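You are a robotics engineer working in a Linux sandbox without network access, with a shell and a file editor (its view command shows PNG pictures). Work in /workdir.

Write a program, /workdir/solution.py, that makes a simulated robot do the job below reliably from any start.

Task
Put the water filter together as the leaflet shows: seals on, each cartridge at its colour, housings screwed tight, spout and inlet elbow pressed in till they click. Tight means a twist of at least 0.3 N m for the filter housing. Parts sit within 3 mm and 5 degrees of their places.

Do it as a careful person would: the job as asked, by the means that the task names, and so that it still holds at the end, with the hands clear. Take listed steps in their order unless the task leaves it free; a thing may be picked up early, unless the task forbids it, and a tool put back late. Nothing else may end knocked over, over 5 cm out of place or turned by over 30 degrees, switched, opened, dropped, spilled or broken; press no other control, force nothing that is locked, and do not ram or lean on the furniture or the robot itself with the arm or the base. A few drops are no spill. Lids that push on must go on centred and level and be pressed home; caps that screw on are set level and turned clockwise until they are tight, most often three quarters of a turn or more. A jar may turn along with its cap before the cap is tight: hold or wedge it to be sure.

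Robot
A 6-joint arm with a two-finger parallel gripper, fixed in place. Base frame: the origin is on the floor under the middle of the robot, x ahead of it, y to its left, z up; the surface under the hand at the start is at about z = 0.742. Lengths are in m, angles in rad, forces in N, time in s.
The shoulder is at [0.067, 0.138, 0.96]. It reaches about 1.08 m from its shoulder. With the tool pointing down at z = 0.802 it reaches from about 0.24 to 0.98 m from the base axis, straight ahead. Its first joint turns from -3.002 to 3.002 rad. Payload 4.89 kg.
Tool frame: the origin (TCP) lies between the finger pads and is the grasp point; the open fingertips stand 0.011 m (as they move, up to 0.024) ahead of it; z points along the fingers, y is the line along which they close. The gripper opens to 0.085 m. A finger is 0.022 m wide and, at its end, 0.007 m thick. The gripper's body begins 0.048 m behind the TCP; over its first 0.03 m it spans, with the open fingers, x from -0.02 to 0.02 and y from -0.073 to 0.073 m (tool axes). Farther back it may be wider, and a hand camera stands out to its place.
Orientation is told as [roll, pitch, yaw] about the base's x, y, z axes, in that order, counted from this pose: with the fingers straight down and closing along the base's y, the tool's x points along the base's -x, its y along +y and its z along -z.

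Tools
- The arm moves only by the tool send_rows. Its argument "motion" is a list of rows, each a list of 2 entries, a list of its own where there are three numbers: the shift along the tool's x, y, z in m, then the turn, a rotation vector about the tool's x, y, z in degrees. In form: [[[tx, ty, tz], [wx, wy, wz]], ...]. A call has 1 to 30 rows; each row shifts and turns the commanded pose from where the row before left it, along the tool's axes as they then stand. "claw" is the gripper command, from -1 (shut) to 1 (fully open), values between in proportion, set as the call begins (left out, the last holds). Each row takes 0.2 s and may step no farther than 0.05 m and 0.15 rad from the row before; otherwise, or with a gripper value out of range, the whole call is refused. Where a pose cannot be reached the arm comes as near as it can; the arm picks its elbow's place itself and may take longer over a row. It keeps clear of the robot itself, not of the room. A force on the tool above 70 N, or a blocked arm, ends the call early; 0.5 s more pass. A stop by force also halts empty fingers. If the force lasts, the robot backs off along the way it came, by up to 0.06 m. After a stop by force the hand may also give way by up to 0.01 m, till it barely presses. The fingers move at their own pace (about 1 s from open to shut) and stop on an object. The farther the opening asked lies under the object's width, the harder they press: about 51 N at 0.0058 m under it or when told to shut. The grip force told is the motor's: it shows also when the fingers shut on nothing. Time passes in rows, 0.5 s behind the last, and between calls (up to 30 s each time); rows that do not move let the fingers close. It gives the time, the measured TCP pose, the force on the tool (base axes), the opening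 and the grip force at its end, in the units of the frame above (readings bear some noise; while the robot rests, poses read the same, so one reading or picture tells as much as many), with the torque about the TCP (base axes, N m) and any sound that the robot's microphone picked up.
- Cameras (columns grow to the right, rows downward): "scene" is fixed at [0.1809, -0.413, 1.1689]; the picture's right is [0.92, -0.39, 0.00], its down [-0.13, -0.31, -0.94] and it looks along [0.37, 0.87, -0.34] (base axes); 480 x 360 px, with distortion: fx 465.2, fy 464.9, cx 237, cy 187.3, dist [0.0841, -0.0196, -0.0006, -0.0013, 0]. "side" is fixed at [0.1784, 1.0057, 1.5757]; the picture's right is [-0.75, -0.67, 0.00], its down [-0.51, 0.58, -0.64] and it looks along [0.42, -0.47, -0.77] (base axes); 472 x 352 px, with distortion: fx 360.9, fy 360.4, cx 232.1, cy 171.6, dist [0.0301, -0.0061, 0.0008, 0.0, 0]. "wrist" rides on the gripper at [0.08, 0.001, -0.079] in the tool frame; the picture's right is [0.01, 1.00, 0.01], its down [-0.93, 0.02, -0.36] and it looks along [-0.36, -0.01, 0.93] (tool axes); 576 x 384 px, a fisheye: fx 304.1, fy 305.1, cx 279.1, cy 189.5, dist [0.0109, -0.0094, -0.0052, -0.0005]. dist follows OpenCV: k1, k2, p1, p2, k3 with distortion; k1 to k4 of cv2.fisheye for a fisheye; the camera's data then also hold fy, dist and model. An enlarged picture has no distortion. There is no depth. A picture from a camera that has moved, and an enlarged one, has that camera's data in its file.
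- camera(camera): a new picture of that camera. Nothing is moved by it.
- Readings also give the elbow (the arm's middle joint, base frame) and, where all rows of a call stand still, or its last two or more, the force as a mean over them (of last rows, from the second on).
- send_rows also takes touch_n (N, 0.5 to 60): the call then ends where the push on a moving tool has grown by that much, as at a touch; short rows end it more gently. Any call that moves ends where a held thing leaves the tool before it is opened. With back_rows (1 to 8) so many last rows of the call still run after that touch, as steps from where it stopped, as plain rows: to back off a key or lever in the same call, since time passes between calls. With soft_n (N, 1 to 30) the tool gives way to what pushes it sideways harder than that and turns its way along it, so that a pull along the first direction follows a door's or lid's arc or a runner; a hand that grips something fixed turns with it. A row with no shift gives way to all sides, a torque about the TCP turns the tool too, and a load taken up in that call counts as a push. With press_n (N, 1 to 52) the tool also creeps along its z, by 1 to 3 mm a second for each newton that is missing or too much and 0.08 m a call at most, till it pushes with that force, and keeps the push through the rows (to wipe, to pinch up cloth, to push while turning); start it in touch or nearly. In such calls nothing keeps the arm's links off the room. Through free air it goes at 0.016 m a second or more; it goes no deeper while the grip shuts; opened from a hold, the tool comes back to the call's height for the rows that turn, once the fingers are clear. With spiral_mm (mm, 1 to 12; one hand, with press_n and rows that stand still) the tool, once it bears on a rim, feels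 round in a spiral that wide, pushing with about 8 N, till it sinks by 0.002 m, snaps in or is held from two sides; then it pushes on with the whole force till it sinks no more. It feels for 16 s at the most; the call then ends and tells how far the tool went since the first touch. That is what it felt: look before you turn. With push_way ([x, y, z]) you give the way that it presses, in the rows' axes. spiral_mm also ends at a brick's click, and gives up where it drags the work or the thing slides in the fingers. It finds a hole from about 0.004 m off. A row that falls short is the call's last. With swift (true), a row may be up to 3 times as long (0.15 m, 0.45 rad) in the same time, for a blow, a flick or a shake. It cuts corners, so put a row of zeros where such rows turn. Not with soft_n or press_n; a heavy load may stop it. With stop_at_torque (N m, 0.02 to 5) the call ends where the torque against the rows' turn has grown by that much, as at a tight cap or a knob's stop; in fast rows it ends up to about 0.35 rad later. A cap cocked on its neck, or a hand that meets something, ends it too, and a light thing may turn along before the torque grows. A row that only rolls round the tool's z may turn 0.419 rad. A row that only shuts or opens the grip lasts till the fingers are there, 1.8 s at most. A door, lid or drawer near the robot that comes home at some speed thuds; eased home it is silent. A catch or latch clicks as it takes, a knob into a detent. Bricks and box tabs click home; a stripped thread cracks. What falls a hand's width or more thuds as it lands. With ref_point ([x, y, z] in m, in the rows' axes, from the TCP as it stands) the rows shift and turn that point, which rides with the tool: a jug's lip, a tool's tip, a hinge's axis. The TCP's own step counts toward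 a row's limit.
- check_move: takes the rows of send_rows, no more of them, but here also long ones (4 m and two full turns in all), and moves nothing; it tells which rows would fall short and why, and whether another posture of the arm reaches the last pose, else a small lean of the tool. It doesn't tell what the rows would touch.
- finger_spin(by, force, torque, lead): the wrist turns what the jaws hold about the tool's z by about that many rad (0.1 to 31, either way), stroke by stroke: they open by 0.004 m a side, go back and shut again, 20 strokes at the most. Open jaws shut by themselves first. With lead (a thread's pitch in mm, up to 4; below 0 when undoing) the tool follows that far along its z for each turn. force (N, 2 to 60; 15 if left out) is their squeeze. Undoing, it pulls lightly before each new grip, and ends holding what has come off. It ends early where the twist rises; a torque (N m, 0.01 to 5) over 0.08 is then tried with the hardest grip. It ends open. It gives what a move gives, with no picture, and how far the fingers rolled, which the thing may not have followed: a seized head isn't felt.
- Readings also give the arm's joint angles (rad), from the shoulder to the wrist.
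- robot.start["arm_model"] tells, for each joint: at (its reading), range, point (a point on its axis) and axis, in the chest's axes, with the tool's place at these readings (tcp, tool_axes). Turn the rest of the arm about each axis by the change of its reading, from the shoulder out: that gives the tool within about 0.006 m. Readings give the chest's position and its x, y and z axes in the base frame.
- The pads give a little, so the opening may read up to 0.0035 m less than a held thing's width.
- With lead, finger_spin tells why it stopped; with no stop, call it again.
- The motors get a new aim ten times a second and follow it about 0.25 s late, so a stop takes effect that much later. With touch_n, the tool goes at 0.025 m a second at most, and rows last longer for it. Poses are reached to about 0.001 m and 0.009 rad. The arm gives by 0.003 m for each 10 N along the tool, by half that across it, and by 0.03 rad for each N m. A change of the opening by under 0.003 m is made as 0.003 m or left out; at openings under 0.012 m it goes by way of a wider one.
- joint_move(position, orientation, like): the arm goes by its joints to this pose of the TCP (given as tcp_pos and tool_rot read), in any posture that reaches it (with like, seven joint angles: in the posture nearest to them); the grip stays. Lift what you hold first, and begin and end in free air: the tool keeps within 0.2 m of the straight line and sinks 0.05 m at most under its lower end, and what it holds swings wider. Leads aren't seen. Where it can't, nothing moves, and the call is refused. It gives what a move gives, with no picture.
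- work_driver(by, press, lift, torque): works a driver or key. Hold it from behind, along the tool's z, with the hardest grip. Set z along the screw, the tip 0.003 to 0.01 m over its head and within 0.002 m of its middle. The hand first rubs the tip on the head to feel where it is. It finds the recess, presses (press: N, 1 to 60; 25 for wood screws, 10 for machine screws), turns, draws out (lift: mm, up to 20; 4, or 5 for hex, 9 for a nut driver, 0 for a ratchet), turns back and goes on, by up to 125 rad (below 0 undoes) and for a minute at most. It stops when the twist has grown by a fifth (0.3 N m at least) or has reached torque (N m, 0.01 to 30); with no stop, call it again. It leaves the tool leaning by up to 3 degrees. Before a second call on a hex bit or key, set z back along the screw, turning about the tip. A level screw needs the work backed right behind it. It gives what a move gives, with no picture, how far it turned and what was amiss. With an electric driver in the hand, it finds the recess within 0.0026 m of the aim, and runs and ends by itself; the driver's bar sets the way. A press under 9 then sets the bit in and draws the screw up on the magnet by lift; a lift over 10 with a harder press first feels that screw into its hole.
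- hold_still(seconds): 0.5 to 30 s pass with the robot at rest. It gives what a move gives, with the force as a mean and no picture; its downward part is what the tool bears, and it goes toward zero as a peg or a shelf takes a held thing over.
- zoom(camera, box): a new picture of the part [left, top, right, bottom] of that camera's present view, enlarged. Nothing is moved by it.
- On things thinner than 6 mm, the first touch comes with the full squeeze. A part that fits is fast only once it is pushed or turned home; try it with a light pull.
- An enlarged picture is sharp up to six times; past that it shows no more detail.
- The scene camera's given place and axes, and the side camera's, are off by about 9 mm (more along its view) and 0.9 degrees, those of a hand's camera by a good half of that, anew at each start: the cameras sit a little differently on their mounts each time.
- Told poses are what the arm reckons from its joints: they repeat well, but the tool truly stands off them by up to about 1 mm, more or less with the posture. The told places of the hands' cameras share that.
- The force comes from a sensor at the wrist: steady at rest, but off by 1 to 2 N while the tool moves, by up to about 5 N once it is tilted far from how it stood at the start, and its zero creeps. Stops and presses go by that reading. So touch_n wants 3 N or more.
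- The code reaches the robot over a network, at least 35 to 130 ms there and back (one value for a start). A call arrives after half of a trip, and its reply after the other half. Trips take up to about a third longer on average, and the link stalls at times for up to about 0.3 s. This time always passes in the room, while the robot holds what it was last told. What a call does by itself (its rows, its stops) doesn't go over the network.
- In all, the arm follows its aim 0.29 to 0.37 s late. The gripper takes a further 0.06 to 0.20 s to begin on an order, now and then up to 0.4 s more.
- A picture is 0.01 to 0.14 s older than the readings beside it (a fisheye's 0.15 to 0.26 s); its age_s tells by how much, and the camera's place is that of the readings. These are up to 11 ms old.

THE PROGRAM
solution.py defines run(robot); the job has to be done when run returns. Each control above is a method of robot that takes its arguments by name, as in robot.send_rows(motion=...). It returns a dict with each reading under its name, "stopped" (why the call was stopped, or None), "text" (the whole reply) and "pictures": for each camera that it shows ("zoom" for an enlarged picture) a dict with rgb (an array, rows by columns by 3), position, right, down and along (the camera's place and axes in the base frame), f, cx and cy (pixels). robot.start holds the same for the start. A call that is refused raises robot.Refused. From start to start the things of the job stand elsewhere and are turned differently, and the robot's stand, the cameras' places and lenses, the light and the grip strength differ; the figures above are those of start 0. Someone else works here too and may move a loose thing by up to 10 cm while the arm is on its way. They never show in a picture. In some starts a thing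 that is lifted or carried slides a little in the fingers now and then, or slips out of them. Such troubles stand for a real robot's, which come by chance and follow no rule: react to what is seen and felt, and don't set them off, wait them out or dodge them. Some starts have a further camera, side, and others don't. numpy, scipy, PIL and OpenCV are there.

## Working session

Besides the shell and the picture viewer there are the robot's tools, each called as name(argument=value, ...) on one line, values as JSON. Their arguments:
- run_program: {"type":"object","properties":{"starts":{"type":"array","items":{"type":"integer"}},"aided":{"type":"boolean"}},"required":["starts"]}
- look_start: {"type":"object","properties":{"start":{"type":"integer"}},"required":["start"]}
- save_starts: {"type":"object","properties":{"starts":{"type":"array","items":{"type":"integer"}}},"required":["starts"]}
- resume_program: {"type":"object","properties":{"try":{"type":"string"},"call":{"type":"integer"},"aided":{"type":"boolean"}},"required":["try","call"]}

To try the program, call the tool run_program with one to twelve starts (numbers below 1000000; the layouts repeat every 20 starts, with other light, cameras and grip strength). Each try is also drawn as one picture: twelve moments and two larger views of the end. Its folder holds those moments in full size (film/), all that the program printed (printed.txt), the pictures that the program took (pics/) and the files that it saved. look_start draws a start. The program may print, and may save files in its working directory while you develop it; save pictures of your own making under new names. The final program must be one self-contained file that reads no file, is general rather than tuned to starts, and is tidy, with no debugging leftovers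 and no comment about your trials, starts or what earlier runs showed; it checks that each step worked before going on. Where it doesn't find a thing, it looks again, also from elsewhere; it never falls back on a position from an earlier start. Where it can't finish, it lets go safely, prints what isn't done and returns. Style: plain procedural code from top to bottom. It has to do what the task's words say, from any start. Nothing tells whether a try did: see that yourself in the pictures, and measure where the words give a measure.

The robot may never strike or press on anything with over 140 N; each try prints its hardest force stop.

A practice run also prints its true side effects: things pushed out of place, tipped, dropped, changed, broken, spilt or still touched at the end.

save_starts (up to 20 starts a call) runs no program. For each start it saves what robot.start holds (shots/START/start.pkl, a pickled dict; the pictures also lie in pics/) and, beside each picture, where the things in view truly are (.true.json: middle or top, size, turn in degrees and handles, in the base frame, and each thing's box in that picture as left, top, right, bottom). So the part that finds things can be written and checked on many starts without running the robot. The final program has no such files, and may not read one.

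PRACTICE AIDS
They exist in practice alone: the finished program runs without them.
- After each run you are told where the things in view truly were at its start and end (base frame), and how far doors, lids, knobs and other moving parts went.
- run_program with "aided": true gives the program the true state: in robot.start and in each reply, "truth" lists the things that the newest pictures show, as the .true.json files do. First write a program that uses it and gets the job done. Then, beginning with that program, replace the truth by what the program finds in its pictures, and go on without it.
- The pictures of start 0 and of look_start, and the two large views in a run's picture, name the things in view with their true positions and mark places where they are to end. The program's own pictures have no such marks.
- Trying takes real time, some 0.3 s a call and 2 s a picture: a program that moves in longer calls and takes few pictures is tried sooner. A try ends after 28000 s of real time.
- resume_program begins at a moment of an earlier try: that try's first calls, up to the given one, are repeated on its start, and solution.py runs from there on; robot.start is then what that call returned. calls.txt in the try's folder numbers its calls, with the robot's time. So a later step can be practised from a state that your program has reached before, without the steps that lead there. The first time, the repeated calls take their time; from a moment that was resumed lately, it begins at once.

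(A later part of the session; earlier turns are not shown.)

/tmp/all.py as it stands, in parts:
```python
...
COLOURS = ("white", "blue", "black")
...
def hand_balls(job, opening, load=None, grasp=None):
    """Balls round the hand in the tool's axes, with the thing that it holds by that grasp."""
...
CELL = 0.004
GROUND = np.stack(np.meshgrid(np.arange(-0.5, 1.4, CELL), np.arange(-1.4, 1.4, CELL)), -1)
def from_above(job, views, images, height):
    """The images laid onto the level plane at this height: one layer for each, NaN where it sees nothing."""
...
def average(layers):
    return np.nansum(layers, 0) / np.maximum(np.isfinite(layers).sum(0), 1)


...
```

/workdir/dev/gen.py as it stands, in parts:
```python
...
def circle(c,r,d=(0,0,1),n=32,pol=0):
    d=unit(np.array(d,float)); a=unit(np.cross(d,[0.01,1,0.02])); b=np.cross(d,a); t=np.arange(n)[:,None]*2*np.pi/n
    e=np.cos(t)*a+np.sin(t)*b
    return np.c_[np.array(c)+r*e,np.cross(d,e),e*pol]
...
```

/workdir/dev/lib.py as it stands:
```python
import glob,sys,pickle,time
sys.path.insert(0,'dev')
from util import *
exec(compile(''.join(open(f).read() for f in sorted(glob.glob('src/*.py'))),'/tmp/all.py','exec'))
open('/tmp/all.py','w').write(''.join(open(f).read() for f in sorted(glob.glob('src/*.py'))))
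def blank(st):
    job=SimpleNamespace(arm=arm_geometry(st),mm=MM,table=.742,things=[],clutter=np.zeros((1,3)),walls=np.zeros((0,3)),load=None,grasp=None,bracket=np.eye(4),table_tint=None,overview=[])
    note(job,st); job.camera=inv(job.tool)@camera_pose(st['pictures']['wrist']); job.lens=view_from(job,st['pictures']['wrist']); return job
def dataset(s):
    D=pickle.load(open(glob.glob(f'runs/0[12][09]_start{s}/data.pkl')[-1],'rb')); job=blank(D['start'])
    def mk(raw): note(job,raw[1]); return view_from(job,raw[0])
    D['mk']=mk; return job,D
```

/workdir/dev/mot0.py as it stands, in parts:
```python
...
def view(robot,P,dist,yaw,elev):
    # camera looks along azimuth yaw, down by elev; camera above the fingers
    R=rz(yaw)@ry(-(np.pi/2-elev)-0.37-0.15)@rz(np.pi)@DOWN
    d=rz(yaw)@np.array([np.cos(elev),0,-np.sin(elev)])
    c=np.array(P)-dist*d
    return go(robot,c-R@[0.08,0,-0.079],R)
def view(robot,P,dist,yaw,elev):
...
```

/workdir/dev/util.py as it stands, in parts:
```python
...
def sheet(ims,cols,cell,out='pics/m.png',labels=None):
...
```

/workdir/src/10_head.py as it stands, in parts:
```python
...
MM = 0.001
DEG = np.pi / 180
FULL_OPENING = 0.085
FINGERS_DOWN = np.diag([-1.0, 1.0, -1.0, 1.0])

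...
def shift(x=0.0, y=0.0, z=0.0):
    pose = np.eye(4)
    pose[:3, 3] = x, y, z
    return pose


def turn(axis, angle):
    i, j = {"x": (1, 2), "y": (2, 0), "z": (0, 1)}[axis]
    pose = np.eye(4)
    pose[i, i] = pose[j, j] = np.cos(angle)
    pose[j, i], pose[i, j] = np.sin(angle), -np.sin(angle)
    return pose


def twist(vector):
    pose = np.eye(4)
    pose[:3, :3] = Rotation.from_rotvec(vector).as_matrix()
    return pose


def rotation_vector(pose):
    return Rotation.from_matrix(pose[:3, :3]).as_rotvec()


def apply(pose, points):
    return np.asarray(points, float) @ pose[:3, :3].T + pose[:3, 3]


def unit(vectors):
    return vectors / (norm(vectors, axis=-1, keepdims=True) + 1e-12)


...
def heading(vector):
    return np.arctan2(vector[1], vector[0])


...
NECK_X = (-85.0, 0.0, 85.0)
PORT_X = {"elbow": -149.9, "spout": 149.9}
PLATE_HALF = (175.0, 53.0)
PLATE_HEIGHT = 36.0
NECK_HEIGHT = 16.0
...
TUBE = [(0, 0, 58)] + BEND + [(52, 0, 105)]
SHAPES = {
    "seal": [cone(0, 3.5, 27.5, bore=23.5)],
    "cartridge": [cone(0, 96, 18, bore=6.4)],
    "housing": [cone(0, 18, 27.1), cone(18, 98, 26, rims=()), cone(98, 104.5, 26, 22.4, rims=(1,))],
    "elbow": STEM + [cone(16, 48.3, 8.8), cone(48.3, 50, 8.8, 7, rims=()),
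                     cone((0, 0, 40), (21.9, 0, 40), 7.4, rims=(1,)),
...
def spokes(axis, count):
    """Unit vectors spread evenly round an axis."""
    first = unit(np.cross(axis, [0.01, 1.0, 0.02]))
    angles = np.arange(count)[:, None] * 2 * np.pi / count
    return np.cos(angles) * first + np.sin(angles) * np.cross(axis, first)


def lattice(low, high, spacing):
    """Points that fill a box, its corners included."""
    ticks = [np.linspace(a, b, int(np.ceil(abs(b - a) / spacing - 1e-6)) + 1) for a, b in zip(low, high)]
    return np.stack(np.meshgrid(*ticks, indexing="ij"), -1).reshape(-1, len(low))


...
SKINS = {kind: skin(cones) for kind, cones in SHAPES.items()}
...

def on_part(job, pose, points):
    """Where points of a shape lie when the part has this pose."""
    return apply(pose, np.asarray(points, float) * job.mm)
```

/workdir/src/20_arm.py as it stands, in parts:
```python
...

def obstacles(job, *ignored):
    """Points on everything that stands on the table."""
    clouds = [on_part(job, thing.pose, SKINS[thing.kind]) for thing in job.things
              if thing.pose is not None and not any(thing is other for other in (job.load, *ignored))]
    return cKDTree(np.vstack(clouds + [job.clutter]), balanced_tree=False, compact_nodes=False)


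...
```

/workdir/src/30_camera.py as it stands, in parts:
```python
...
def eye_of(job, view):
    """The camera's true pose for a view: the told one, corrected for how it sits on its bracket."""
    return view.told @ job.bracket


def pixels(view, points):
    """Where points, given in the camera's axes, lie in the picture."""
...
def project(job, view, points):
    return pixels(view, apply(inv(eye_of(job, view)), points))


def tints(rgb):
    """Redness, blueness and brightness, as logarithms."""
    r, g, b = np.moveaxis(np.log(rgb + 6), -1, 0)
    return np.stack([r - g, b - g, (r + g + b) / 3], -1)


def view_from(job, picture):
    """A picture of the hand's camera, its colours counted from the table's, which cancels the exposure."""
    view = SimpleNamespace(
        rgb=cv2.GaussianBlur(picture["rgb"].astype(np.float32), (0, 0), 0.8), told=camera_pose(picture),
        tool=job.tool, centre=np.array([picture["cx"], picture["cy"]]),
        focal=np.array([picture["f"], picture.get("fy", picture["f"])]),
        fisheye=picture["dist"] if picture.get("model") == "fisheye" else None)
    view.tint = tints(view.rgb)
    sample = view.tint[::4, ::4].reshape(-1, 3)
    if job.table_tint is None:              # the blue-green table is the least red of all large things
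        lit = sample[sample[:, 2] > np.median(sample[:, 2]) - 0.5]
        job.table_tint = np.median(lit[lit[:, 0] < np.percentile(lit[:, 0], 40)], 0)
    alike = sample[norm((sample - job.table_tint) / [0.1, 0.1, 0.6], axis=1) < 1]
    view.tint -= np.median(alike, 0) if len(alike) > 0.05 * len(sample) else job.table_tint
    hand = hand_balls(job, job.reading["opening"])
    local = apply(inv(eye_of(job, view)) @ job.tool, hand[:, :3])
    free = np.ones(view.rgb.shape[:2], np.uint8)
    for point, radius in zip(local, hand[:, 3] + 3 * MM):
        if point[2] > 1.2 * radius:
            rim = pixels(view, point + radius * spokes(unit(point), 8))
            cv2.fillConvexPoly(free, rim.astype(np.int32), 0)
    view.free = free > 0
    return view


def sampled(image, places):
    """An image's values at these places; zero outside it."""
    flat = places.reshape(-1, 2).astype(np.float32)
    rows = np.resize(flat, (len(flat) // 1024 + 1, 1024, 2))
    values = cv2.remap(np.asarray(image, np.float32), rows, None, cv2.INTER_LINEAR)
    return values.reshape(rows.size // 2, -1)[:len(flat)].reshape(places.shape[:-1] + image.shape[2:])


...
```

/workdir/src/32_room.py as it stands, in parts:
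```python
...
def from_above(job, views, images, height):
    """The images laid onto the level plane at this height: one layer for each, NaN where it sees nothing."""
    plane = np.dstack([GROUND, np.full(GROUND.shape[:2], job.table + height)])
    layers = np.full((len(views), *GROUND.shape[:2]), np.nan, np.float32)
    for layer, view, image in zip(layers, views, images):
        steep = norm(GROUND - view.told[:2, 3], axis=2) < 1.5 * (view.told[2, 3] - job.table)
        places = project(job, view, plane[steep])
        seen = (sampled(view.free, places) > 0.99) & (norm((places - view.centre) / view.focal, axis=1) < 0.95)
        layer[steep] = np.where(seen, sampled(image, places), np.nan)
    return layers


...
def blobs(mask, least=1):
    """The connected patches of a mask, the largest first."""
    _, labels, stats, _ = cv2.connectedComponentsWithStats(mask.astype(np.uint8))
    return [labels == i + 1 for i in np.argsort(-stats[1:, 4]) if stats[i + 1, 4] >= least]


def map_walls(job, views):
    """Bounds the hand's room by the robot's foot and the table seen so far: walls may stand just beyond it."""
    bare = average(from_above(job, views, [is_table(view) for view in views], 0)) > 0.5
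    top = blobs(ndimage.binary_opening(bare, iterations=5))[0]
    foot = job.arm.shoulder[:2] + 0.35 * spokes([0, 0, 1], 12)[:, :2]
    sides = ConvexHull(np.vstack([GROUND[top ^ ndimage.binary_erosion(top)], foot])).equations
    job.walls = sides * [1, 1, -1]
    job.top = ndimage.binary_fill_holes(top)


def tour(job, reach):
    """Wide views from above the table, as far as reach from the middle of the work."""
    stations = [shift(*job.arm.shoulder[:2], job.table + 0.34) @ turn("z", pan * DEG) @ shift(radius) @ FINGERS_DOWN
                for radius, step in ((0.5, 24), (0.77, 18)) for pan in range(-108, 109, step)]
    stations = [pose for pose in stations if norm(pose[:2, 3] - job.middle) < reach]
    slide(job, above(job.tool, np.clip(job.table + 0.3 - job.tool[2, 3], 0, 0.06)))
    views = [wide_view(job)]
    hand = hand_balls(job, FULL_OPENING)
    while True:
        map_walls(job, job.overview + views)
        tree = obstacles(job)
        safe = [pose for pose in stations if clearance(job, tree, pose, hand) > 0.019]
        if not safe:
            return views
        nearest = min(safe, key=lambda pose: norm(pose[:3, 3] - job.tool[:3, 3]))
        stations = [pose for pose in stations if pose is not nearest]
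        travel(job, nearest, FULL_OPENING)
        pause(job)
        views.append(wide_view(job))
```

View /workdir/pics/m.png

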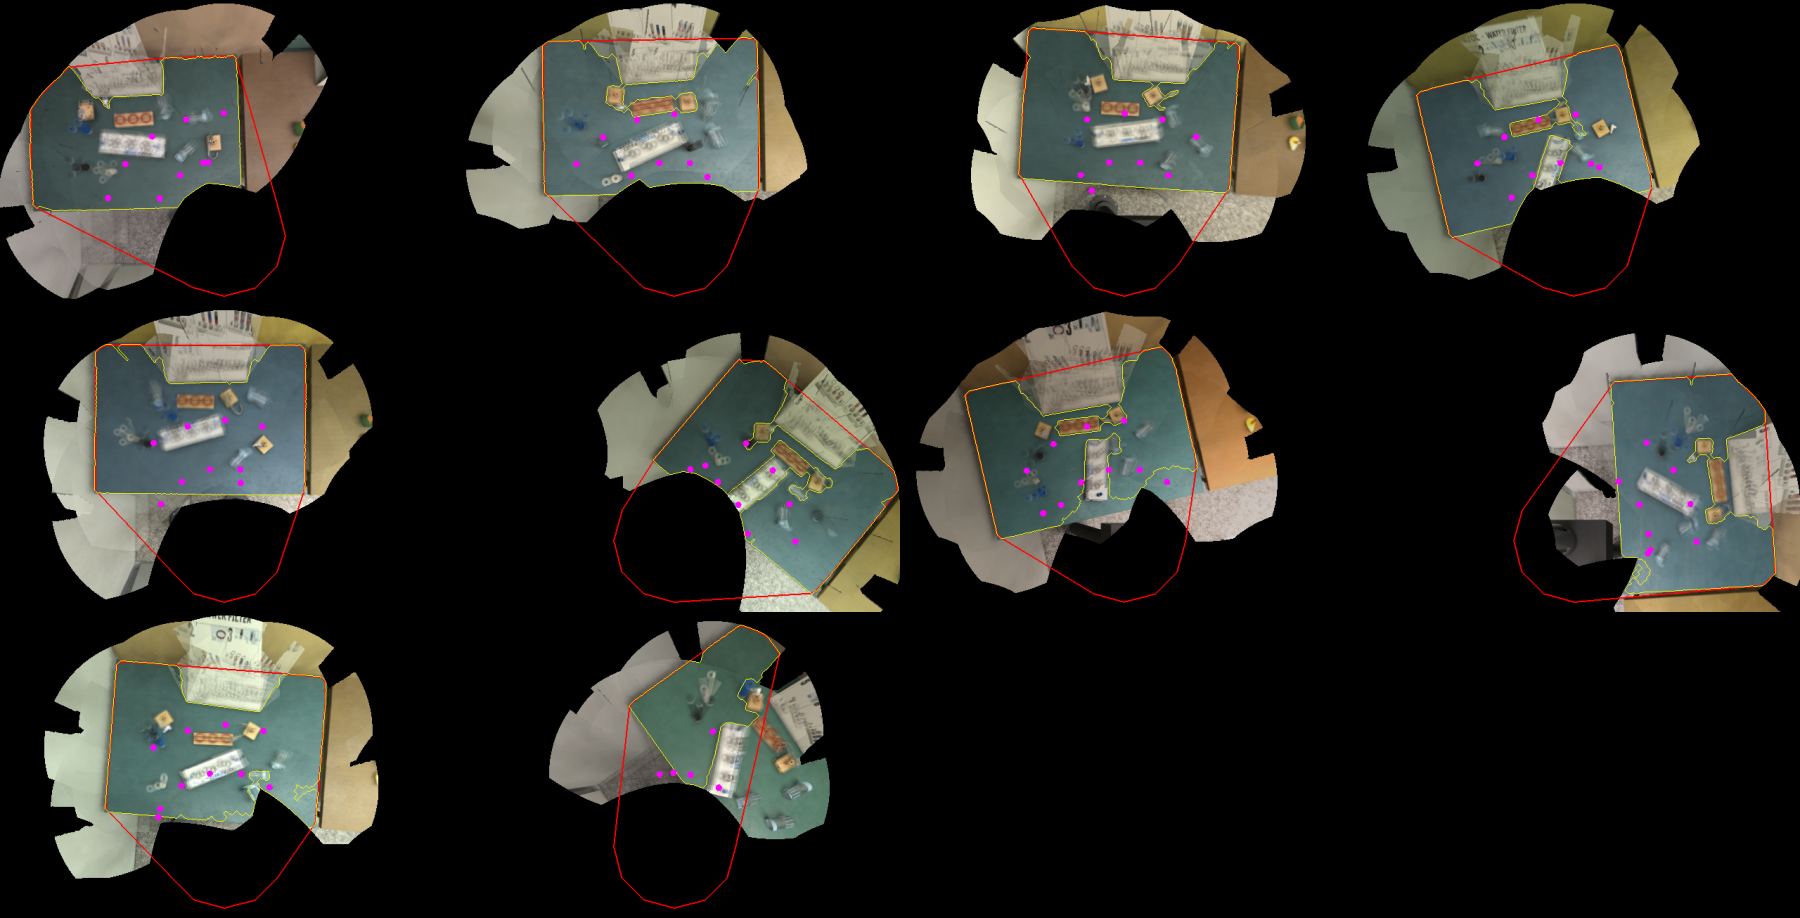

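```bash
cd /workdir && python - <<'E'
s=open('src/32_room.py').read()
s=s.replace("""    top = blobs(ndimage.binary_opening(bare, iterations=5))[0]
""","""    top = np.any(blobs(ndimage.binary_opening(bare, iterations=5), 1200) + [bare & False], 0)
""").replace("((0.5, 24), (0.77, 18))","((0.42, 27), (0.75, 18))").replace("    job.top = ndimage.binary_fill_holes(top)\n","")
open('src/32_room.py','w').write(s)
s=open('src/30_camera.py').read()
a=s.index('    hand = hand_balls(job, job.reading["opening"])\n'); b=s.index('def sampled')
s=s[:a]+'''    return view


def unhidden(job, view, things=(), margin=2.0):
    """Mask of the picture that is covered neither by the fingers nor by these things."""
    mask = np.ones(view.rgb.shape[:2], np.uint8)
    hand = hand_balls(job, view.opening)
    local = apply(inv(eye_of(job, view)) @ view.tool, hand[:, :3])
    radii = hand[:, 3:] + margin * MM
    rims = pixels(view, local[:, None] + radii[:, None] * unit(lattice((-1, -1, -1), (1, 1, 1), 1)))
    shapes = list(rims[local[:, 2] > 1.5 * radii[:, 0]])
    for thing in things:
        for c in SHAPES[thing.kind]:
            rims = np.vstack([end + (r + margin) * spokes(c.axis, 16) for end, r in zip(c.ends, c.radii)])
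            shapes.append(project(job, view, on_part(job, thing.pose, rims)))
        if thing.kind == "base":
            shapes.append(project(job, view, on_part(job, thing.pose, SKINS["base"])))
    for shape in shapes:
        cv2.fillConvexPoly(mask, cv2.convexHull(shape.astype(np.int32)), 0)
    return mask


'''+s[b:]
s=s.replace('tool=job.tool, centre=','tool=job.tool, opening=job.reading["opening"], centre=')
open('src/30_camera.py','w').write(s)
s=open('src/32_room.py').read()
s=s.replace("""        seen = (sampled(view.free, places) > 0.99) & (norm((places - view.centre) / view.focal, axis=1) < 0.95)
""","""        seen = sampled(unhidden(job, view, margin=5), places) > 0.99
""")
open('src/32_room.py','w').write(s)
s=open('src/30_camera.py').read()
s=s.replace("    mask = np.ones(view.rgb.shape[:2], np.uint8)\n","""    mask = np.zeros(view.rgb.shape[:2], np.uint8)
    cv2.circle(mask, (mask.shape[1] // 2, mask.shape[0] // 2), int(0.93 * view.focal[0]), 1, -1)
""")
open('src/30_camera.py','w').write(s)
E
cat > src/34_fit.py <<'E'
# ---------------------------------------------------------------- measuring a part by its edges

def ring_edge(centre, axis, radius, brighter=0):
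    """Rows of point, direction and the way to the edge's brighter side (zero where that is unknown)."""
    out = spokes(axis, int(2.5 * radius) + 6)
    return np.c_[centre + radius * out, np.cross(axis, out), brighter * out]


def line_edge(start, end, brighter=(0, 0, 0)):
    count = int(norm(np.subtract(end, start)) / 2.5) + 1
    points = np.linspace(start, end, 2 * count + 1)[1::2]
    return np.c_[points, np.tile([*unit(np.subtract(end, start)), *brighter], (count, 1))]


def outline(kind, eye):
    """The edges that a part shows to an eye, all in the part's own axes."""
    edges, cones, brighter = [], SHAPES[kind], int(kind == "base")
    if kind == "base":
        cones = cones[-2:]
        for x in NECK_X:
            corners = LABEL + [x, 0, 0]
            edges += [line_edge(a, b, unit(np.cross(b - a, UP))) for a, b in zip(corners, np.roll(corners, -1, 0))]
            edges.append(ring_edge((x, 0, NECK_HEIGHT), UP, 19.64, brighter))
    for c in cones:
        sight = eye - c.ends[0]
        aside = sight - c.axis * (sight @ c.axis)
        cosine = (c.radii[0] + (c.radii[1] - c.radii[0]) * (sight @ c.axis) / c.length) / norm(aside)
        for sine in np.sqrt(1 - cosine ** 2) * np.array([1, -1]) if abs(cosine) < 1 else ():
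            out = cosine * unit(aside) + sine * np.cross(c.axis, unit(aside))
            edges.append(line_edge(c.ends[0] + c.radii[0] * out, c.ends[1] + c.radii[1] * out, brighter * out))
        edges += [ring_edge(c.ends[end], c.axis, radius, brighter)
                  for end in c.rims for radius in (c.radii[end], c.bore) if radius]
    edges = np.vstack(edges)
    rays = edges[:, None, :3] + unit(eye - edges[:, None, :3]) * np.geomspace(0.8, 100, 26)[:, None]
    for c in SHAPES[kind]:
        along = (rays - c.ends[0]) @ c.axis
        off = np.sqrt(np.abs(((rays - c.ends[0]) ** 2).sum(2) - along ** 2))
        inside = ((abs(along - c.length / 2) < c.length / 2 - 0.05) & (off > c.bore + 0.05)
                  & (off < c.radii[0] + (c.radii[1] - c.radii[0]) * along / c.length - 0.1))
        edges, rays = edges[~inside.any(1)], rays[~inside.any(1)]
    return edges


def match_edges(job, kind, pose, view, mask, width, reach):
    """Pairs points of a part's outline with the picture's edges within width (mm) of them.

    First the outline as a whole is shifted, by up to reach (mm), to where it meets the most edges.
    """
    eye = apply(inv(pose), eye_of(job, view)[:3, 3]) / job.mm
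    edges = outline(kind, eye)
    place, ahead, bright = (project(job, view, on_part(job, pose, edges[:, :3] + 0.1 * way))
                            for way in (0, edges[:, 3:6], edges[:, 6:]))
    shown = sampled(mask, place) > 0.99
    if shown.sum() < 12:
        return None
    place, tangent, bright = place[shown], unit(ahead - place)[shown], (bright - place)[shown]
    normal = tangent @ [[0, 1], [-1, 0]]
    side = np.sign((bright * normal).sum(1))[:, None]
    per_mm = view.focal[0] / np.median(norm(edges[shown, :3] - eye, axis=1))
    width, reach = max(width * per_mm, 2.5), reach * per_mm
    half = int(width + 1.5 * reach) + 2
    across = place[:, None] + np.arange(-half - 1, half + 2)[:, None] * normal[:, None]
    profile = sum(sampled(view.rgb, across + step * tangent[:, None]) for step in (-2, 0, 2)) / 3
    slope = (profile[:, 2:] - profile[:, :-2]) / 2
    strength = np.where(side != 0, np.maximum(slope.mean(2) * side, 0), np.sqrt((slope ** 2).mean(2)))
    usable = sampled(mask, across) > 0.99
    strength *= (usable[:, 2:] & usable[:, :-2]) / view.grain
    rows = np.arange(len(place))
    shifts = lattice((-reach, -reach), (reach, reach), width / 3)
    expected = half + np.rint(shifts @ normal.T).astype(int)
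    votes = ndimage.gaussian_filter1d(np.sqrt(strength), width / 3, axis=1)[rows, expected].sum(1)
    off = (np.arange(2 * half + 1) - expected[votes.argmax(), :, None]) / width
    peaks = (strength == ndimage.maximum_filter1d(strength, 3, axis=1)) & (abs(off) <= 1) & (strength > 1)
    best = (peaks * np.sqrt(strength) * np.exp(-off ** 2))[:, 1:-1].argmax(1) + 1
    left, peak, right = (strength[rows, best + step] for step in (-1, 0, 1))
    offset = best - half + 0.5 * (left - right) / np.minimum(left - 2 * peak + right, -1e-6)
    found = peaks[rows, best]
    return SimpleNamespace(view=view, points=edges[shown][found, :3], normal=normal[found], per_mm=per_mm,
                           seen=(place + offset[:, None] * normal)[found], shown=len(place))


def fit(job, thing, views, freedom=(20, 20, 20, 0.5, 0.5, 0.5), axes=None, reach=3.0, calibrate=False):
    """The pose near the thing's own that best meets the edges in the views, and the share of edges met.

    freedom tells how far it may well shift along (mm) and turn about (rad) the given axes.
    To calibrate is to find the kit's size and the camera's seat as well.
    """
    pose = thing.pose
    if axes is None:
        axes = shift(*middle_of(job, thing))
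    masks = [unhidden(job, view, in_front(job, view, thing)) for view in views]
    scales = np.r_[np.array(freedom[:3]) * MM, freedom[3:], [0.05] + [10 * MM] * 3 + [0.02] * 3][:13 if calibrate else 6]
    mm, bracket = job.mm, job.bracket

    def moved(state):
        change = state * scales
        if calibrate:
            job.mm, job.bracket = mm * (1 + change[6]), bracket @ shift(*change[7:10]) @ twist(change[10:])
        return axes @ shift(*change[:3]) @ twist(change[3:6]) @ inv(axes) @ thing.pose

    def misses(state):
        trial = moved(state)
        return np.concatenate([((project(job, m.view, on_part(job, trial, m.points)) - m.seen) * m.normal).sum(1)
                               / m.per_mm for m in matches])

    state = np.zeros(len(scales))
    for width, shifting in ((3, reach), (2, reach / 2), (1.5, 0), (1, 0), (0.7, 0)):
        matches = [match_edges(job, thing.kind, pose, view, mask, width, shifting) for view, mask in zip(views, masks)]
        matches = [match for match in matches if match]
        if not matches:
            return thing.pose, 0.0
        miss = misses(state)
        slopes = np.array([misses(state + 1e-4 * step) - miss for step in np.eye(len(state))]).T / 1e-4
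        step = np.zeros(len(state))
        for tolerance in np.geomspace(width + shifting, width / 3, 10):
            weighted = slopes.T * 0.3 / (1 + ((miss + slopes @ step) / tolerance) ** 2)
            step = -np.linalg.solve(weighted @ slopes + np.eye(len(state)), weighted @ miss + state)
        state += step
        pose = moved(state)
    return pose, (np.abs(misses(state)) < 0.6).sum() / max(sum(match.shown for match in matches), 50)


def middle_of(job, thing):
    return on_part(job, thing.pose, MIDDLES[thing.kind])


def in_front(job, view, thing):
    """The other things that may hide a thing in a view."""
    eye = view.told[:3, 3]
    depth = np.inf if thing.kind == "base" else norm(middle_of(job, thing) - eye)
    return [other for other in job.things if other is not thing and other.pose is not None
            and other.kind not in ("base", "seal") and norm(middle_of(job, other) - eye) < depth]


E
python - <<'E'
s=open('src/10_head.py').read()
s=s.replace('FINGERS_DOWN = np.diag','UP = np.array([0.0, 0.0, 1.0])\nFINGERS_DOWN = np.diag')
s=s.replace('PLATE_HALF = (175.0, 53.0)\n','LABEL = np.array([[-35.04, -49.45, 0.45], [35.04, -49.45, 0.45], [35.04, -33.25, 0.45], [-35.04, -33.25, 0.45]])\n')
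s=s.replace('''

def on_part(''','''MIDDLES = {kind: (points.min(0) + points.max(0)) / 2 for kind, points in SKINS.items()}


def on_part(''')
open('src/10_head.py','w').write(s)
s=open('src/30_camera.py').read()
s=s.replace("    view.tint = tints(view.rgb)\n","    view.grain = 0.8 + 1.5 * np.median(np.abs(view.rgb[::4, 2:] - view.rgb[::4, :-2]))\n    view.tint = tints(view.rgb)\n")
open('src/30_camera.py','w').write(s)
E
cat > /tmp/t.py <<'E'
exec(open('dev/lib.py').read())
out={}
for s in range(40,50):
    job,D=dataset(s); V=[D['mk'](r) for r in D['survey']]; C=[D['mk'](r) for r in D['base']]
    B=[t for t in D['truth'] if t['name']=='filter base'][0]
    base=SimpleNamespace(kind='base',pose=shift(B['centre'][0]+.006,B['centre'][1]-.005,.778)@turn('z',(B['yaw']+2)*DEG)); job.things=[base]; t=time.time()
    print(s,B['centre'],B['yaw'],round(B['size'][0]/.355,3),B['foot_top_z'],np.round([V[0].grain,C[0].grain],1))
    for W,reach in ((V,12),(C,5),(C+V,2)):
        base.pose,sup=fit(job,base,W,(30,30,30,0,0,.2),reach=reach,calibrate=True)
        print('   ',np.round(base.pose[:2,3]*1000,1),'%.1f top %.1f foot %.1f scale %.4f sup %.2f'%(heading(base.pose[:,0])/DEG,base.pose[2,3]*1000+22*job.mm*1000,base.pose[2,3]*1000-36*job.mm*1000,job.mm*1000,sup),np.round(job.bracket[:3,3]*1000,1),np.round(rotation_vector(job.bracket)*1000,1))
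    out[s]=(base.pose,job.mm,job.bracket)
print(time.time()-t); pickle.dump(out,open('/tmp/cal.pkl','wb'))
E
python /tmp/t.py
```

```text
40 [0.572, 0.523, 0.771] -95.0 1.0 [0.743, 0.8] [2.4 2.1]
    [571.3 522.8] -94.9 top 791.4 foot 733.7 scale 0.9937 sup 0.52 [-0.2  2.  -1.4] [-6.  12.4  0.9]
    [571.3 523.1] -94.9 top 800.2 foot 742.3 scale 0.9985 sup 0.93 [-0.8  4.  -9.3] [-6.4 14.   1.4]
    [571.3 523. ] -94.9 top 800.3 foot 742.3 scale 0.9988 sup 0.70 [-0.9  3.7 -9.6] [-7.8 14.5  1.5]
41 [0.55, 0.134, 0.779] 115.0 1.045 [0.748, 0.809] [2.2 1.6]
    [547.4 134.5] 115.1 top 809.3 foot 749.2 scale 1.0370 sup 0.60 [-2.  -8.5 -2.9] [-11.1   0.   -5.1]
    [550.1 134.8] 115.0 top 809.2 foot 748.6 scale 1.0447 sup 0.93 [-3.  -2.5 -2. ] [ 0.9  1.3 -4. ]
    [550.  134.8] 115.0 top 809.1 foot 748.6 scale 1.0440 sup 0.76 [-3.1 -3.4 -1.8] [-2.8  1.9 -3.9]
42 [0.625, -0.007, 0.771] -83.0 1.003 [0.742, 0.8] [2.1 1.6]
    [623.4  -8.6] -82.9 top 797.7 foot 740.1 scale 0.9941 sup 0.47 [-0.8 -7.  -4.3] [-1.5  5.3  0.4]
    [625.   -8.5] -83.0 top 799.7 foot 741.6 scale 1.0004 sup 0.91 [-0.2 -4.8 -6.4] [ 1.5  1.3 -0.2]
    [625.   -8.8] -83.0 top 799.7 foot 741.7 scale 0.9999 sup 0.65 [-1.3 -5.7 -6.9] [-2.3  5.8  0.6]
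43 [0.445, 0.133, 0.76] -17.0 0.977 [0.732, 0.789] [2.4 1.8]
    [444.4 130.3] -17.5 top 791.7 foot 735.7 scale 0.9660 sup 0.60 [-2.2 -0.  -1.1] [-9.9 -4.  -1.3]
    [445.1 131.9] -17.3 top 788.8 foot 732.2 scale 0.9760 sup 0.86 [-2.   0.   1.7] [-8.8 -3.3 -4.2]
    [445.1 131.8] -17.3 top 788.8 foot 732.2 scale 0.9766 sup 0.71 [-2.6 -0.3  1.3] [-10.7  -1.   -3.3]
44 [0.669, 0.186, 0.765] 106.0 0.977 [0.737, 0.794] [3.1 2.6]
    [668.6 187. ] 105.7 top 790.5 foot 734.3 scale 0.9684 sup 0.40 [ 3.3 -4.7 -1.6] [-6.   1.7  9.4]
    [669.4 185.9] 105.6 top 794.3 foot 737.7 scale 0.9762 sup 0.93 [ 1.5 -4.2 -5.8] [-10.4   1.1  10.4]
    [669.5 185.8] 105.6 top 794.1 foot 737.6 scale 0.9742 sup 0.60 [ 1.  -4.1 -5.1] [-9.9  3.  11.6]
45 [0.377, -0.457, 0.762] 130.0 1.031 [0.732, 0.792] [1.8 1.8]
    [ 379.3 -459. ] 129.9 top 792.4 foot 732.9 scale 1.0268 sup 0.48 [5.  5.1 1.8] [-10.4  -0.    1.4]
    [ 376.7 -457.3] 129.9 top 792.2 foot 732.6 scale 1.0274 sup 0.93 [ 4.  -0.8  2.9] [-14.4  -1.7   1.6]
    [ 376.6 -457.2] 129.8 top 792.2 foot 732.6 scale 1.0274 sup 0.71 [ 3.5 -0.9  2.8] [-14.9   0.4   2.9]
46 [0.458, 0.162, 0.759] 178.0 0.946 [0.732, 0.786] [1.9 1.9]
    [457.7 162.8] 177.8 top 790.1 foot 735.7 scale 0.9396 sup 0.50 [-0.9  2.4  0.2] [ 5.1 -1.7  0. ]
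    [457.9 162.4] 177.7 top 786.2 foot 731.5 scale 0.9441 sup 0.95 [-1.4  0.4  4.6] [ 4.3 -3.   0.4]
    [457.9 162.4] 177.7 top 786.2 foot 731.5 scale 0.9438 sup 0.74 [-1.6  0.5  4.5] [ 4.8 -2.   1.2]
47 [0.329, -0.528, 0.765] -119.0 0.93 [0.739, 0.792] [2.4 1.8]
    [ 329.  -526.9] -118.7 top 797.3 foot 743.8 scale 0.9232 sup 0.48 [1.9 4.5 1.7] [ 1.1 -0.1  1.9]
    [ 328.3 -527.5] -118.7 top 792.6 foot 738.8 scale 0.9270 sup 0.93 [-0.8  2.8  6.5] [4.7 3.5 2.8]
    [ 328.3 -527.4] -118.7 top 792.5 foot 738.7 scale 0.9273 sup 0.69 [-0.8  2.2  6.3] [2.  3.2 3.5]
48 [0.502, 0.069, 0.767] -68.0 0.961 [0.74, 0.795] [2.9 2.5]
    [500.1  68.2] -68.3 top 794.4 foot 739.2 scale 0.9523 sup 0.59 [ 0.1  0.2 -0.1] [-3.3  0.7 -2.9]
    [501.3  68.4] -68.3 top 794.8 foot 739.2 scale 0.9576 sup 0.93 [0.7 2.7 0.4] [ 0.4 -2.4 -4.1]
    [501.2  68.4] -68.3 top 794.7 foot 739.2 scale 0.9573 sup 0.79 [0.2 2.6 0.3] [-0.  -0.4 -3. ]
49 [0.551, -0.282, 0.772] -12.0 1.065 [0.741, 0.803] [2.5 2. ]
    [ 552.9 -280.5] -12.2 top 808.2 foot 746.8 scale 1.0588 sup 0.49 [3.3 2.9 3. ] [-5.9  1.6  6. ]
    [ 551.2 -282. ] -12.3 top 802.9 foot 741.2 scale 1.0630 sup 0.94 [-1.4 -1.5  7.2] [-7.5  5.2  9.3]
    [ 551.1 -282. ] -12.2 top 802.9 foot 741.2 scale 1.0623 sup 0.78 [-1.7 -1.6  7.2] [-8.2  6.4  9.6]
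1.254514217376709
```

```bash
cd /workdir; cat >> dev/lib.py <<'E'
def calibrated(s):
    job,D=dataset(s); V=[D['mk'](r) for r in D['survey']]; f=f'/tmp/cal{s}.pkl'
    B=[t for t in D['truth'] if t['name']=='filter base'][0]
    base=SimpleNamespace(kind='base',colour=None,pose=shift(*B['centre'][:2],.778)@turn('z',B['yaw']*DEG)); job.things=[base]; job.base=base
    if not os.path.exists(f):
        C=[D['mk'](r) for r in D['base']]
        for W,reach in ((V,12),(C,8),(C,1)): base.pose,sup=fit(job,base,W,(30,30,30,0,0,.2),reach=reach,calibrate=True)
        pickle.dump((base.pose,job.mm,job.bracket),open(f,'wb'))
    base.pose,job.mm,job.bracket=pickle.load(open(f,'rb')); job.table=base.pose[2,3]-36*job.mm; job.overview=V
    T=np.vstack([v.tint[::3,::3].reshape(-1,3) for v in V]); job.white=np.median(T[T[:,2]>np.percentile(T[:,2],97)],0)
    return job,D,V
E
cat > /tmp/t.py <<'E'
exec(open('dev/lib.py').read())
ims=[]
for s in range(40,49):
    job,D,V=calibrated(s)
    def col(P):
        o=[]
        for v in V:
            u=project(job,v,P); ok=(sampled(unhidden(job,v),u)>.99)&(norm(P[:,:2]-v.told[:2,3],axis=1)<.35); o.append(sampled(v.tint,u)[ok])
        return np.round(np.median(np.vstack(o),0)-job.white,2).tolist()
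    g=lambda n:[t for t in D['truth'] if t['name']==n]
    ring=lambda t,r,dz=0:np.array([*t['centre'][:2],t['foot_top_z'][1]+dz])+r*job.mm*spokes(UP,12)
    f=lambda c:' '.join('%5.2f'%x for x in c)+' |'
    print(s,'tab',f(-job.white),'plate',f(col(on_part(job,job.base.pose,lattice((-160,36,0),(160,44,0),8)))),*[k+' '+f(col(ring(g(k+' filter cartridge')[0],12))) for k in COLOURS],'seal',f(col(ring(g('housing seal')[0],25.5))),'wood',f(col(ring(g('elbow holder')[0],28,-.018))))
    for n in ('filter spout','inlet elbow','filter housing'):
        ims+=[W[1][0]['rgb'] for t,W in D['close'] if t['name']==n][:1]
sheet([ims[3*i+j] for j in range(3) for i in range(9)],9,220)
E
python /tmp/t.py
```

```text
40 tab -0.22  0.01 -0.93 | plate  0.00 -0.00  0.03 | white  0.01 -0.02  0.06 | blue -0.57  0.58 -0.86 | black  0.02  0.04 -1.26 | seal  0.62 -0.18 -0.76 | wood  0.19 -0.24 -0.30 |
41 tab -0.23  0.09 -0.69 | plate -0.01  0.01 -0.01 | white  0.00 -0.02 -0.04 | blue -0.52  0.50 -0.74 | black -0.01  0.06 -1.33 | seal  0.77 -0.24 -0.85 | wood  0.21 -0.27 -0.34 |
42 tab -0.25  0.05 -0.95 | plate  0.00  0.00  0.03 | white  0.01 -0.03  0.02 | blue -0.43  0.54 -0.72 | black  0.01  0.04 -1.35 | seal  0.49 -0.29 -0.78 | wood  0.17 -0.28 -0.39 |
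43 tab -0.23  0.17 -0.72 | plate -0.01  0.03  0.01 | white  0.00  0.00  0.02 | blue -0.58  0.64 -0.73 | black -0.01  0.09 -1.28 | seal  0.61 -0.45 -0.85 | wood  0.18 -0.35 -0.29 |
44 tab -0.21  0.11 -0.86 | plate  0.00  0.00 -0.04 | white  0.03 -0.03  0.01 | blue -0.62  0.60 -0.79 | black  0.01  0.05 -1.27 | seal  0.75 -0.29 -0.94 | wood  0.14 -0.28 -0.29 |
45 tab -0.24  0.11 -0.97 | plate -0.00  0.00  0.03 | white  0.01 -0.01 -0.05 | blue -0.46  0.60 -0.84 | black  0.01  0.05 -1.35 | seal  0.66 -0.25 -0.97 | wood  0.17 -0.31 -0.53 |
46 tab -0.38  0.01 -0.84 | plate  0.00 -0.00  0.08 | white  0.02 -0.06 -0.04 | blue -0.60  0.59 -0.80 | black -0.00  0.02 -1.35 | seal  0.79 -0.25 -0.93 | wood  0.17 -0.35 -0.42 |
47 tab -0.28  0.08 -0.70 | plate -0.01  0.01 -0.00 | white -0.00 -0.03  0.06 | blue -0.44  0.58 -0.65 | black  0.00  0.04 -1.20 | seal  0.55 -0.32 -0.81 | wood  0.17 -0.37 -0.35 |
48 tab -0.28  0.02 -0.85 | plate  0.03  0.07 -0.02 | white  0.04  0.08  0.06 | blue -0.65  0.48 -0.60 | black -0.02  0.03 -1.16 | seal  0.62 -0.23 -0.82 | wood  0.16 -0.33 -0.28 |
```

View /workdir/pics/m.png

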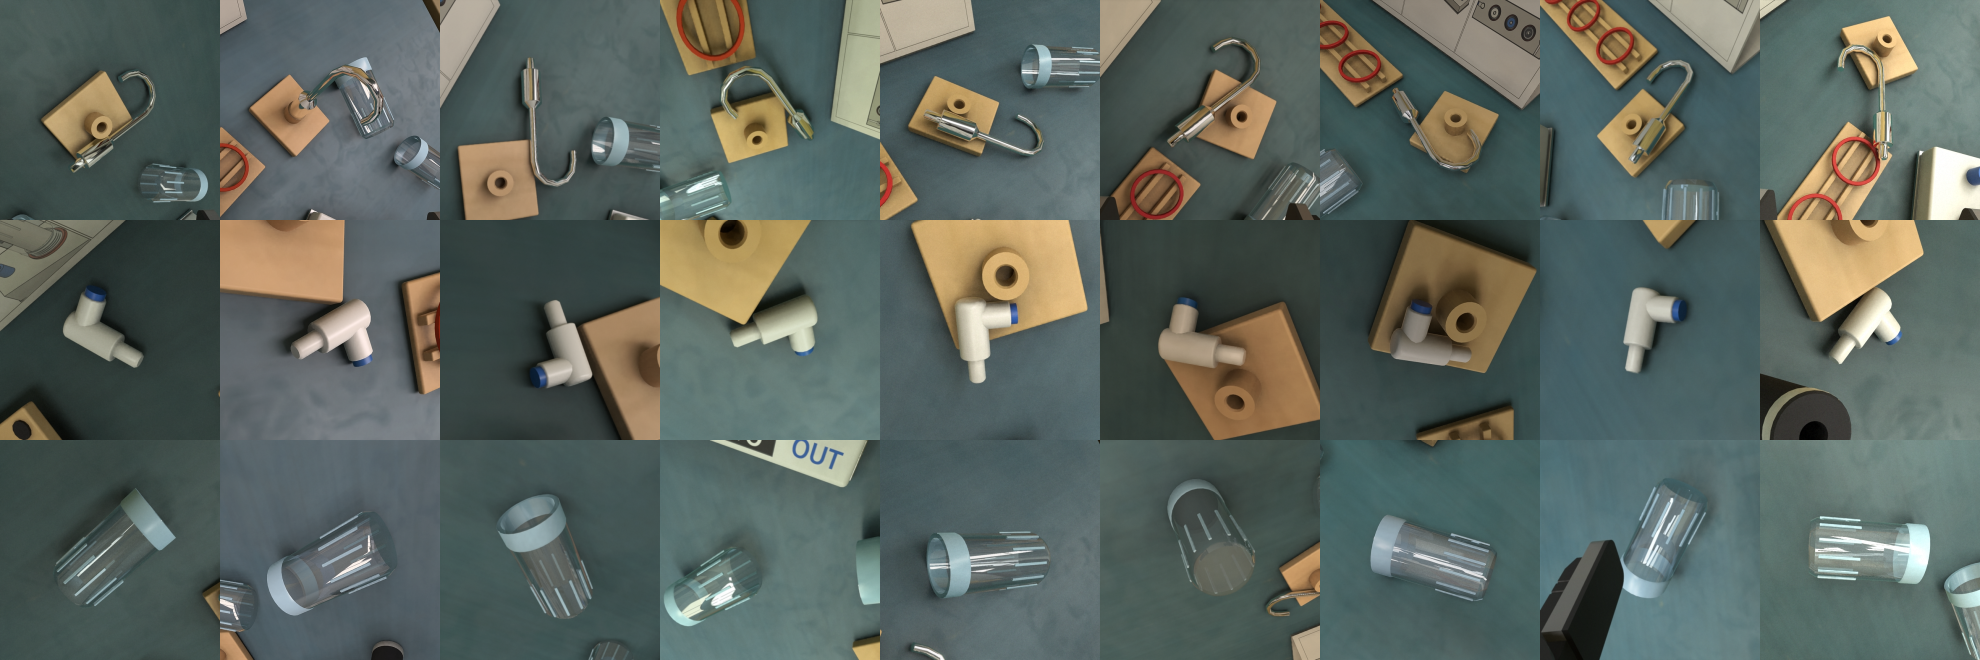

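```bash
cd /workdir && cat > src/36_search.py <<'E'
# ---------------------------------------------------------------- finding a part by its colours

# Redness, blueness and brightness counted from white, and how far each may stray.
PAINTS = {
    "white": ((0.0, -0.01, -0.1), (0.05, 0.06, 0.26)), "blue": ((-0.55, 0.57, -0.9), (0.22, 0.16, 0.45)),
    "black": ((0.0, 0.04, -1.6), (0.08, 0.08, 0.3)), "red": ((0.7, -0.28, -0.9), (0.22, 0.16, 0.4)),
    "wood": ((0.2, -0.34, -0.55), (0.08, 0.1, 0.4)), "pale blue": ((-0.17, 0.1, -0.3), (0.06, 0.07, 0.17)),
    "grey": ((-0.03, -0.05, -0.7), (0.08, 0.12, 0.4)),
}


def beads(path, radius, *paints):
    """Places along a path where a part of this radius shows one of these paints."""
    path = np.array(path, float)
    return SimpleNamespace(points=(path[1:] + path[:-1]) / 2, ways=unit(np.diff(path, axis=0)),
                           radius=radius, paints=paints)


def upward(low, high, count):
    return np.linspace(low * UP, high * UP, count + 1)


def looks_of(thing):
    """What to look for; the search starts where the first entry's paint is seen."""
    chrome = ("grey", "white", "black")
    return {
        "seal": [beads(25.7 * spokes(UP, 12)[np.arange(13) % 12], 2, "red")],
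        "cartridge": [beads(upward(8, 88, 6), 18, thing.colour)],
        "housing": [beads(upward(1, 17, 3), 27, "pale blue"), beads(upward(20, 100, 6), 26, "grey", "pale blue", "white")],
        "elbow": [beads(upward(17, 49, 4), 8.8, "white"), beads(upward(1, 15, 2), 5, "white"),
                  beads([(12, 0, 40), (20, 0, 40)], 7.4, "white"), beads([(24, 0, 40), (26, 0, 40)], 5.9, "blue")],
        "spout": [beads(upward(17, 52, 4), 11, *chrome), beads(upward(2, 14, 1), 5, *chrome),
                  beads(upward(60, 117, 4), 4.4, *chrome), beads(TUBE[1:6], 4.4, *chrome), beads(TUBE[5:], 4.4, *chrome)],
        "base": [beads([(x, 0, -8) for x in np.linspace(-170, 170, 9)], 58, "white")]
        + [beads(upward(6, 18, 1) + [x, 0, 0], 10, "blue") for x in PORT_X.values()]
        + [beads([(x, -41, 0) for x in np.linspace(-120, 120, 10)], 8, "blue", "black")],
    }[thing.kind]


def painted(job, view, *paints):
    """How likely each pixel is to show one of the paints."""
    if view.odds is None:
        known = {name: (job.white + middle, spread) for name, (middle, spread) in PAINTS.items()}
        known["table"] = ((0, 0, -0.05), (0.075, 0.06, 0.25))
        view.odds = {name: (1 + (((view.tint - np.float32(middle)) / np.float32(spread)) ** 2).sum(2) / 8) ** -6
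                     for name, (middle, spread) in known.items()}
    return sum(view.odds[name] for name in paints) / sum(view.odds.values())


def likeness(job, looks, poses, views, images):
    """For each pose, how much more of a part's paints the views show inside its outline than beside it."""
    total = 0
    for look in looks:
        ends = np.stack([look.points, look.points + look.ways]) * job.mm
        ends = np.einsum("pij,ebj->epbi", poses[:, :3, :3], ends) + poses[:, None, :3, 3]
        offsets = np.array([-0.6, 0, 0.6, -1.1, 1.1]) * look.radius + [0, 0, 0, -4, 4]
        contrast, weight = 0, 0.3
        for view, image in zip(views, images):
            local = apply(inv(eye_of(job, view)), ends).astype(np.float32)
            place, ahead = pixels(view, local)
            across = unit(ahead - place)[..., ::-1] * [1, -1] * view.focal * job.mm / norm(local[0], axis=2)[..., None]
            paint, seen = np.moveaxis(sampled(image[look.paints], place + offsets[:, None, None, None] * across), -1, 0)
            contrast += seen.min(0) * (paint[:3].mean(0) - paint[3:].mean(0))
            weight += seen.min(0)
        total += np.sqrt(np.maximum((contrast / weight).mean(1), 0) + 0.02)
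    return (total / len(looks)) ** 2 - 0.02


def lowest(job, kind, poses):
    """Height of a part's lowest point for each pose."""
    return (poses[..., 2, :3] @ CORNERS[kind].T).min(-1) * job.mm + poses[..., 2, 3]


def stirred(poses, pivot, distance, angle, random):
    """The poses, each shifted and turned about a point of the part at random; half of them stay as level as they are."""
    size = random.random((len(poses), 1)) + 0.2
    level = random.random((len(poses), 1)) < 0.5
    rotations = Rotation.from_rotvec(random.normal(size=(len(poses), 3)) * angle * size * (1 - level * [1, 1, 0]))
    result = poses.copy()
    result[:, :3, :3] = rotations.as_matrix() @ poses[:, :3, :3]
    result[:, :3, 3] += ((poses - result)[:, :3, :3] @ pivot
                         + random.normal(size=(len(poses), 3)) * distance * size * (1 - level * UP))
    return result


def best_pose_near(job, thing, spot, views, images):
    """Tries many poses round a spot, breeding from the best; gives the last best one with its likeness."""
    looks, count = looks_of(thing), 1500
    sideways = [turn("x", np.pi / 2), turn("x", -np.pi / 2)] * 2
    rests = [np.eye(4)] + {"base": [], "seal": [], "housing": sideways + [turn("x", np.pi)]}.get(thing.kind, sideways)
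    tipping = np.array([0, 0, 0.3] if thing.kind == "base" else [1, 1, 1])
    pivot = looks[0].points.mean(0) * job.mm
    poses = np.array([turn("z", 2 * np.pi * i / count) @ rests[i % len(rests)] for i in range(count)])
    poses[:, :3, 3] = spot - poses[:, :3, :3] @ pivot
    for distance, angle in np.geomspace((0.008 + 0.2 * np.ptp(looks[0].points) * MM, 0.35), (0.001, 0.03), 11):
        poses[count // 12:] = stirred(poses[count // 12:], pivot, distance, angle * tipping, job.random)
        gap = lowest(job, thing.kind, poses) - job.table
        grounded = (job.random.random(count) < 0.3) & (np.arange(count) >= count // 12) | (thing.kind == "base")
        poses[:, 2, 3] -= np.where(grounded, gap, np.minimum(gap, 0))
        scores = likeness(job, looks, poses, views, images) - 0.8 * np.maximum(gap, 0) * ~grounded
        order, count = np.argsort(-scores)[:25], 300
        poses = np.tile(poses[order], (12, 1, 1))
    return scores.max(), poses[0]


def likely_poses(job, thing, views, tries):
    """Where in the views a thing may lie, the likeliest pose first, leaving out what other things explain."""
    looks, tree = looks_of(thing), obstacles(job, thing, clutter=False)
    images = [{look.paints: np.dstack([painted(job, view, *look.paints), unhidden(job, view, margin=4)])
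               for look in looks} for view in views]
    size = max(looks[0].radius, 0.4 * np.ptp(looks[0].points)) * 0.7 * MM / CELL
    heights = np.array([0.01, 0.025, 0.045, 0.075])
    layers = np.array([average(from_above(job, views, [image[looks[0].paints][..., 0] for image in images], height))
                       for height in heights])
    layers = np.array([cv2.GaussianBlur(layer, (0, 0), size) - cv2.GaussianBlur(layer, (0, 0), 2 * size)
                       for layer in layers])
    layer, row, column = np.nonzero((layers == ndimage.maximum_filter(layers, (3, 7, 7))) & (layers > 0.02))
    spots = np.c_[GROUND[row, column], job.table + heights[layer]][np.argsort(-layers[layer, row, column])]
    spots = spots[(spots[:, :2] @ job.walls[:, :2].T < job.walls[:, 2] - 0.01).all(1)]
    found = []
    for spot in spots[(tree.query(spots)[0] > 0.008) | (thing.kind == "seal")][:tries]:
        near = sorted(range(len(views)), key=lambda i: norm(project(job, views[i], spot) - views[i].centre + [0, 50]))[:5]
        found.append(best_pose_near(job, thing, spot, [views[i] for i in near], [images[i] for i in near]))
    return sorted(found, key=lambda entry: -entry[0])


E
python - <<'E'
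s=open('src/10_head.py').read()
s=s.replace('MIDDLES = {','CORNERS = {kind: points[ConvexHull(points).vertices] for kind, points in SKINS.items()}\nMIDDLES = {')
open('src/10_head.py','w').write(s)
s=open('src/30_camera.py').read()
s=s.replace('tool=job.tool, opening','odds=None, tool=job.tool, opening')
open('src/30_camera.py','w').write(s)
s=open('src/20_arm.py').read()
s=s.replace('def obstacles(job, *ignored):','def obstacles(job, *ignored, clutter=True):').replace('clouds + [job.clutter])','clouds + [job.leaflet] + [job.clutter] * clutter)')
open('src/20_arm.py','w').write(s)
s=open('dev/lib.py').read()
s=s.replace('overview=[])','overview=[],leaflet=np.zeros((1,3)),random=np.random.default_rng(0))')
open('dev/lib.py','w').write(s)
E
cat > /tmp/t.py <<'E'
exec(open('dev/lib.py').read())
ims=[]; PAL={'white':(255,255,255),'blue':(0,0,255),'black':(0,0,0),'red':(255,0,0),'wood':(200,140,40),'pale blue':(0,255,255),'grey':(255,0,255),'table':(0,90,0)}
for s in (40,41,42,44,45,47):
    job,D,V=calibrated(s); t,W=[c for c in D['close'] if c[0]['name']=='filter spout'][0]
    v=min(V,key=lambda v:norm(project(job,v,t['centre'])-v.centre+[0,50])); H=[c for c in D['close'] if c[0]['name']=='filter housing'][0]; E=[c for c in D['close'] if c[0]['name']=='inlet elbow'][0]
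    ims.append(np.hstack([cv2.resize(sum(painted(job,w,k)[...,None]*np.float32(c) for k,c in PAL.items()),(576 if w is v else 384,384)) for w in (v,D['mk'](W[0]),D['mk'](H[1][0]),D['mk'](E[1][0]))]))
sheet(ims,2,950)
E
python /tmp/t.py
```

```text
(no output)
```

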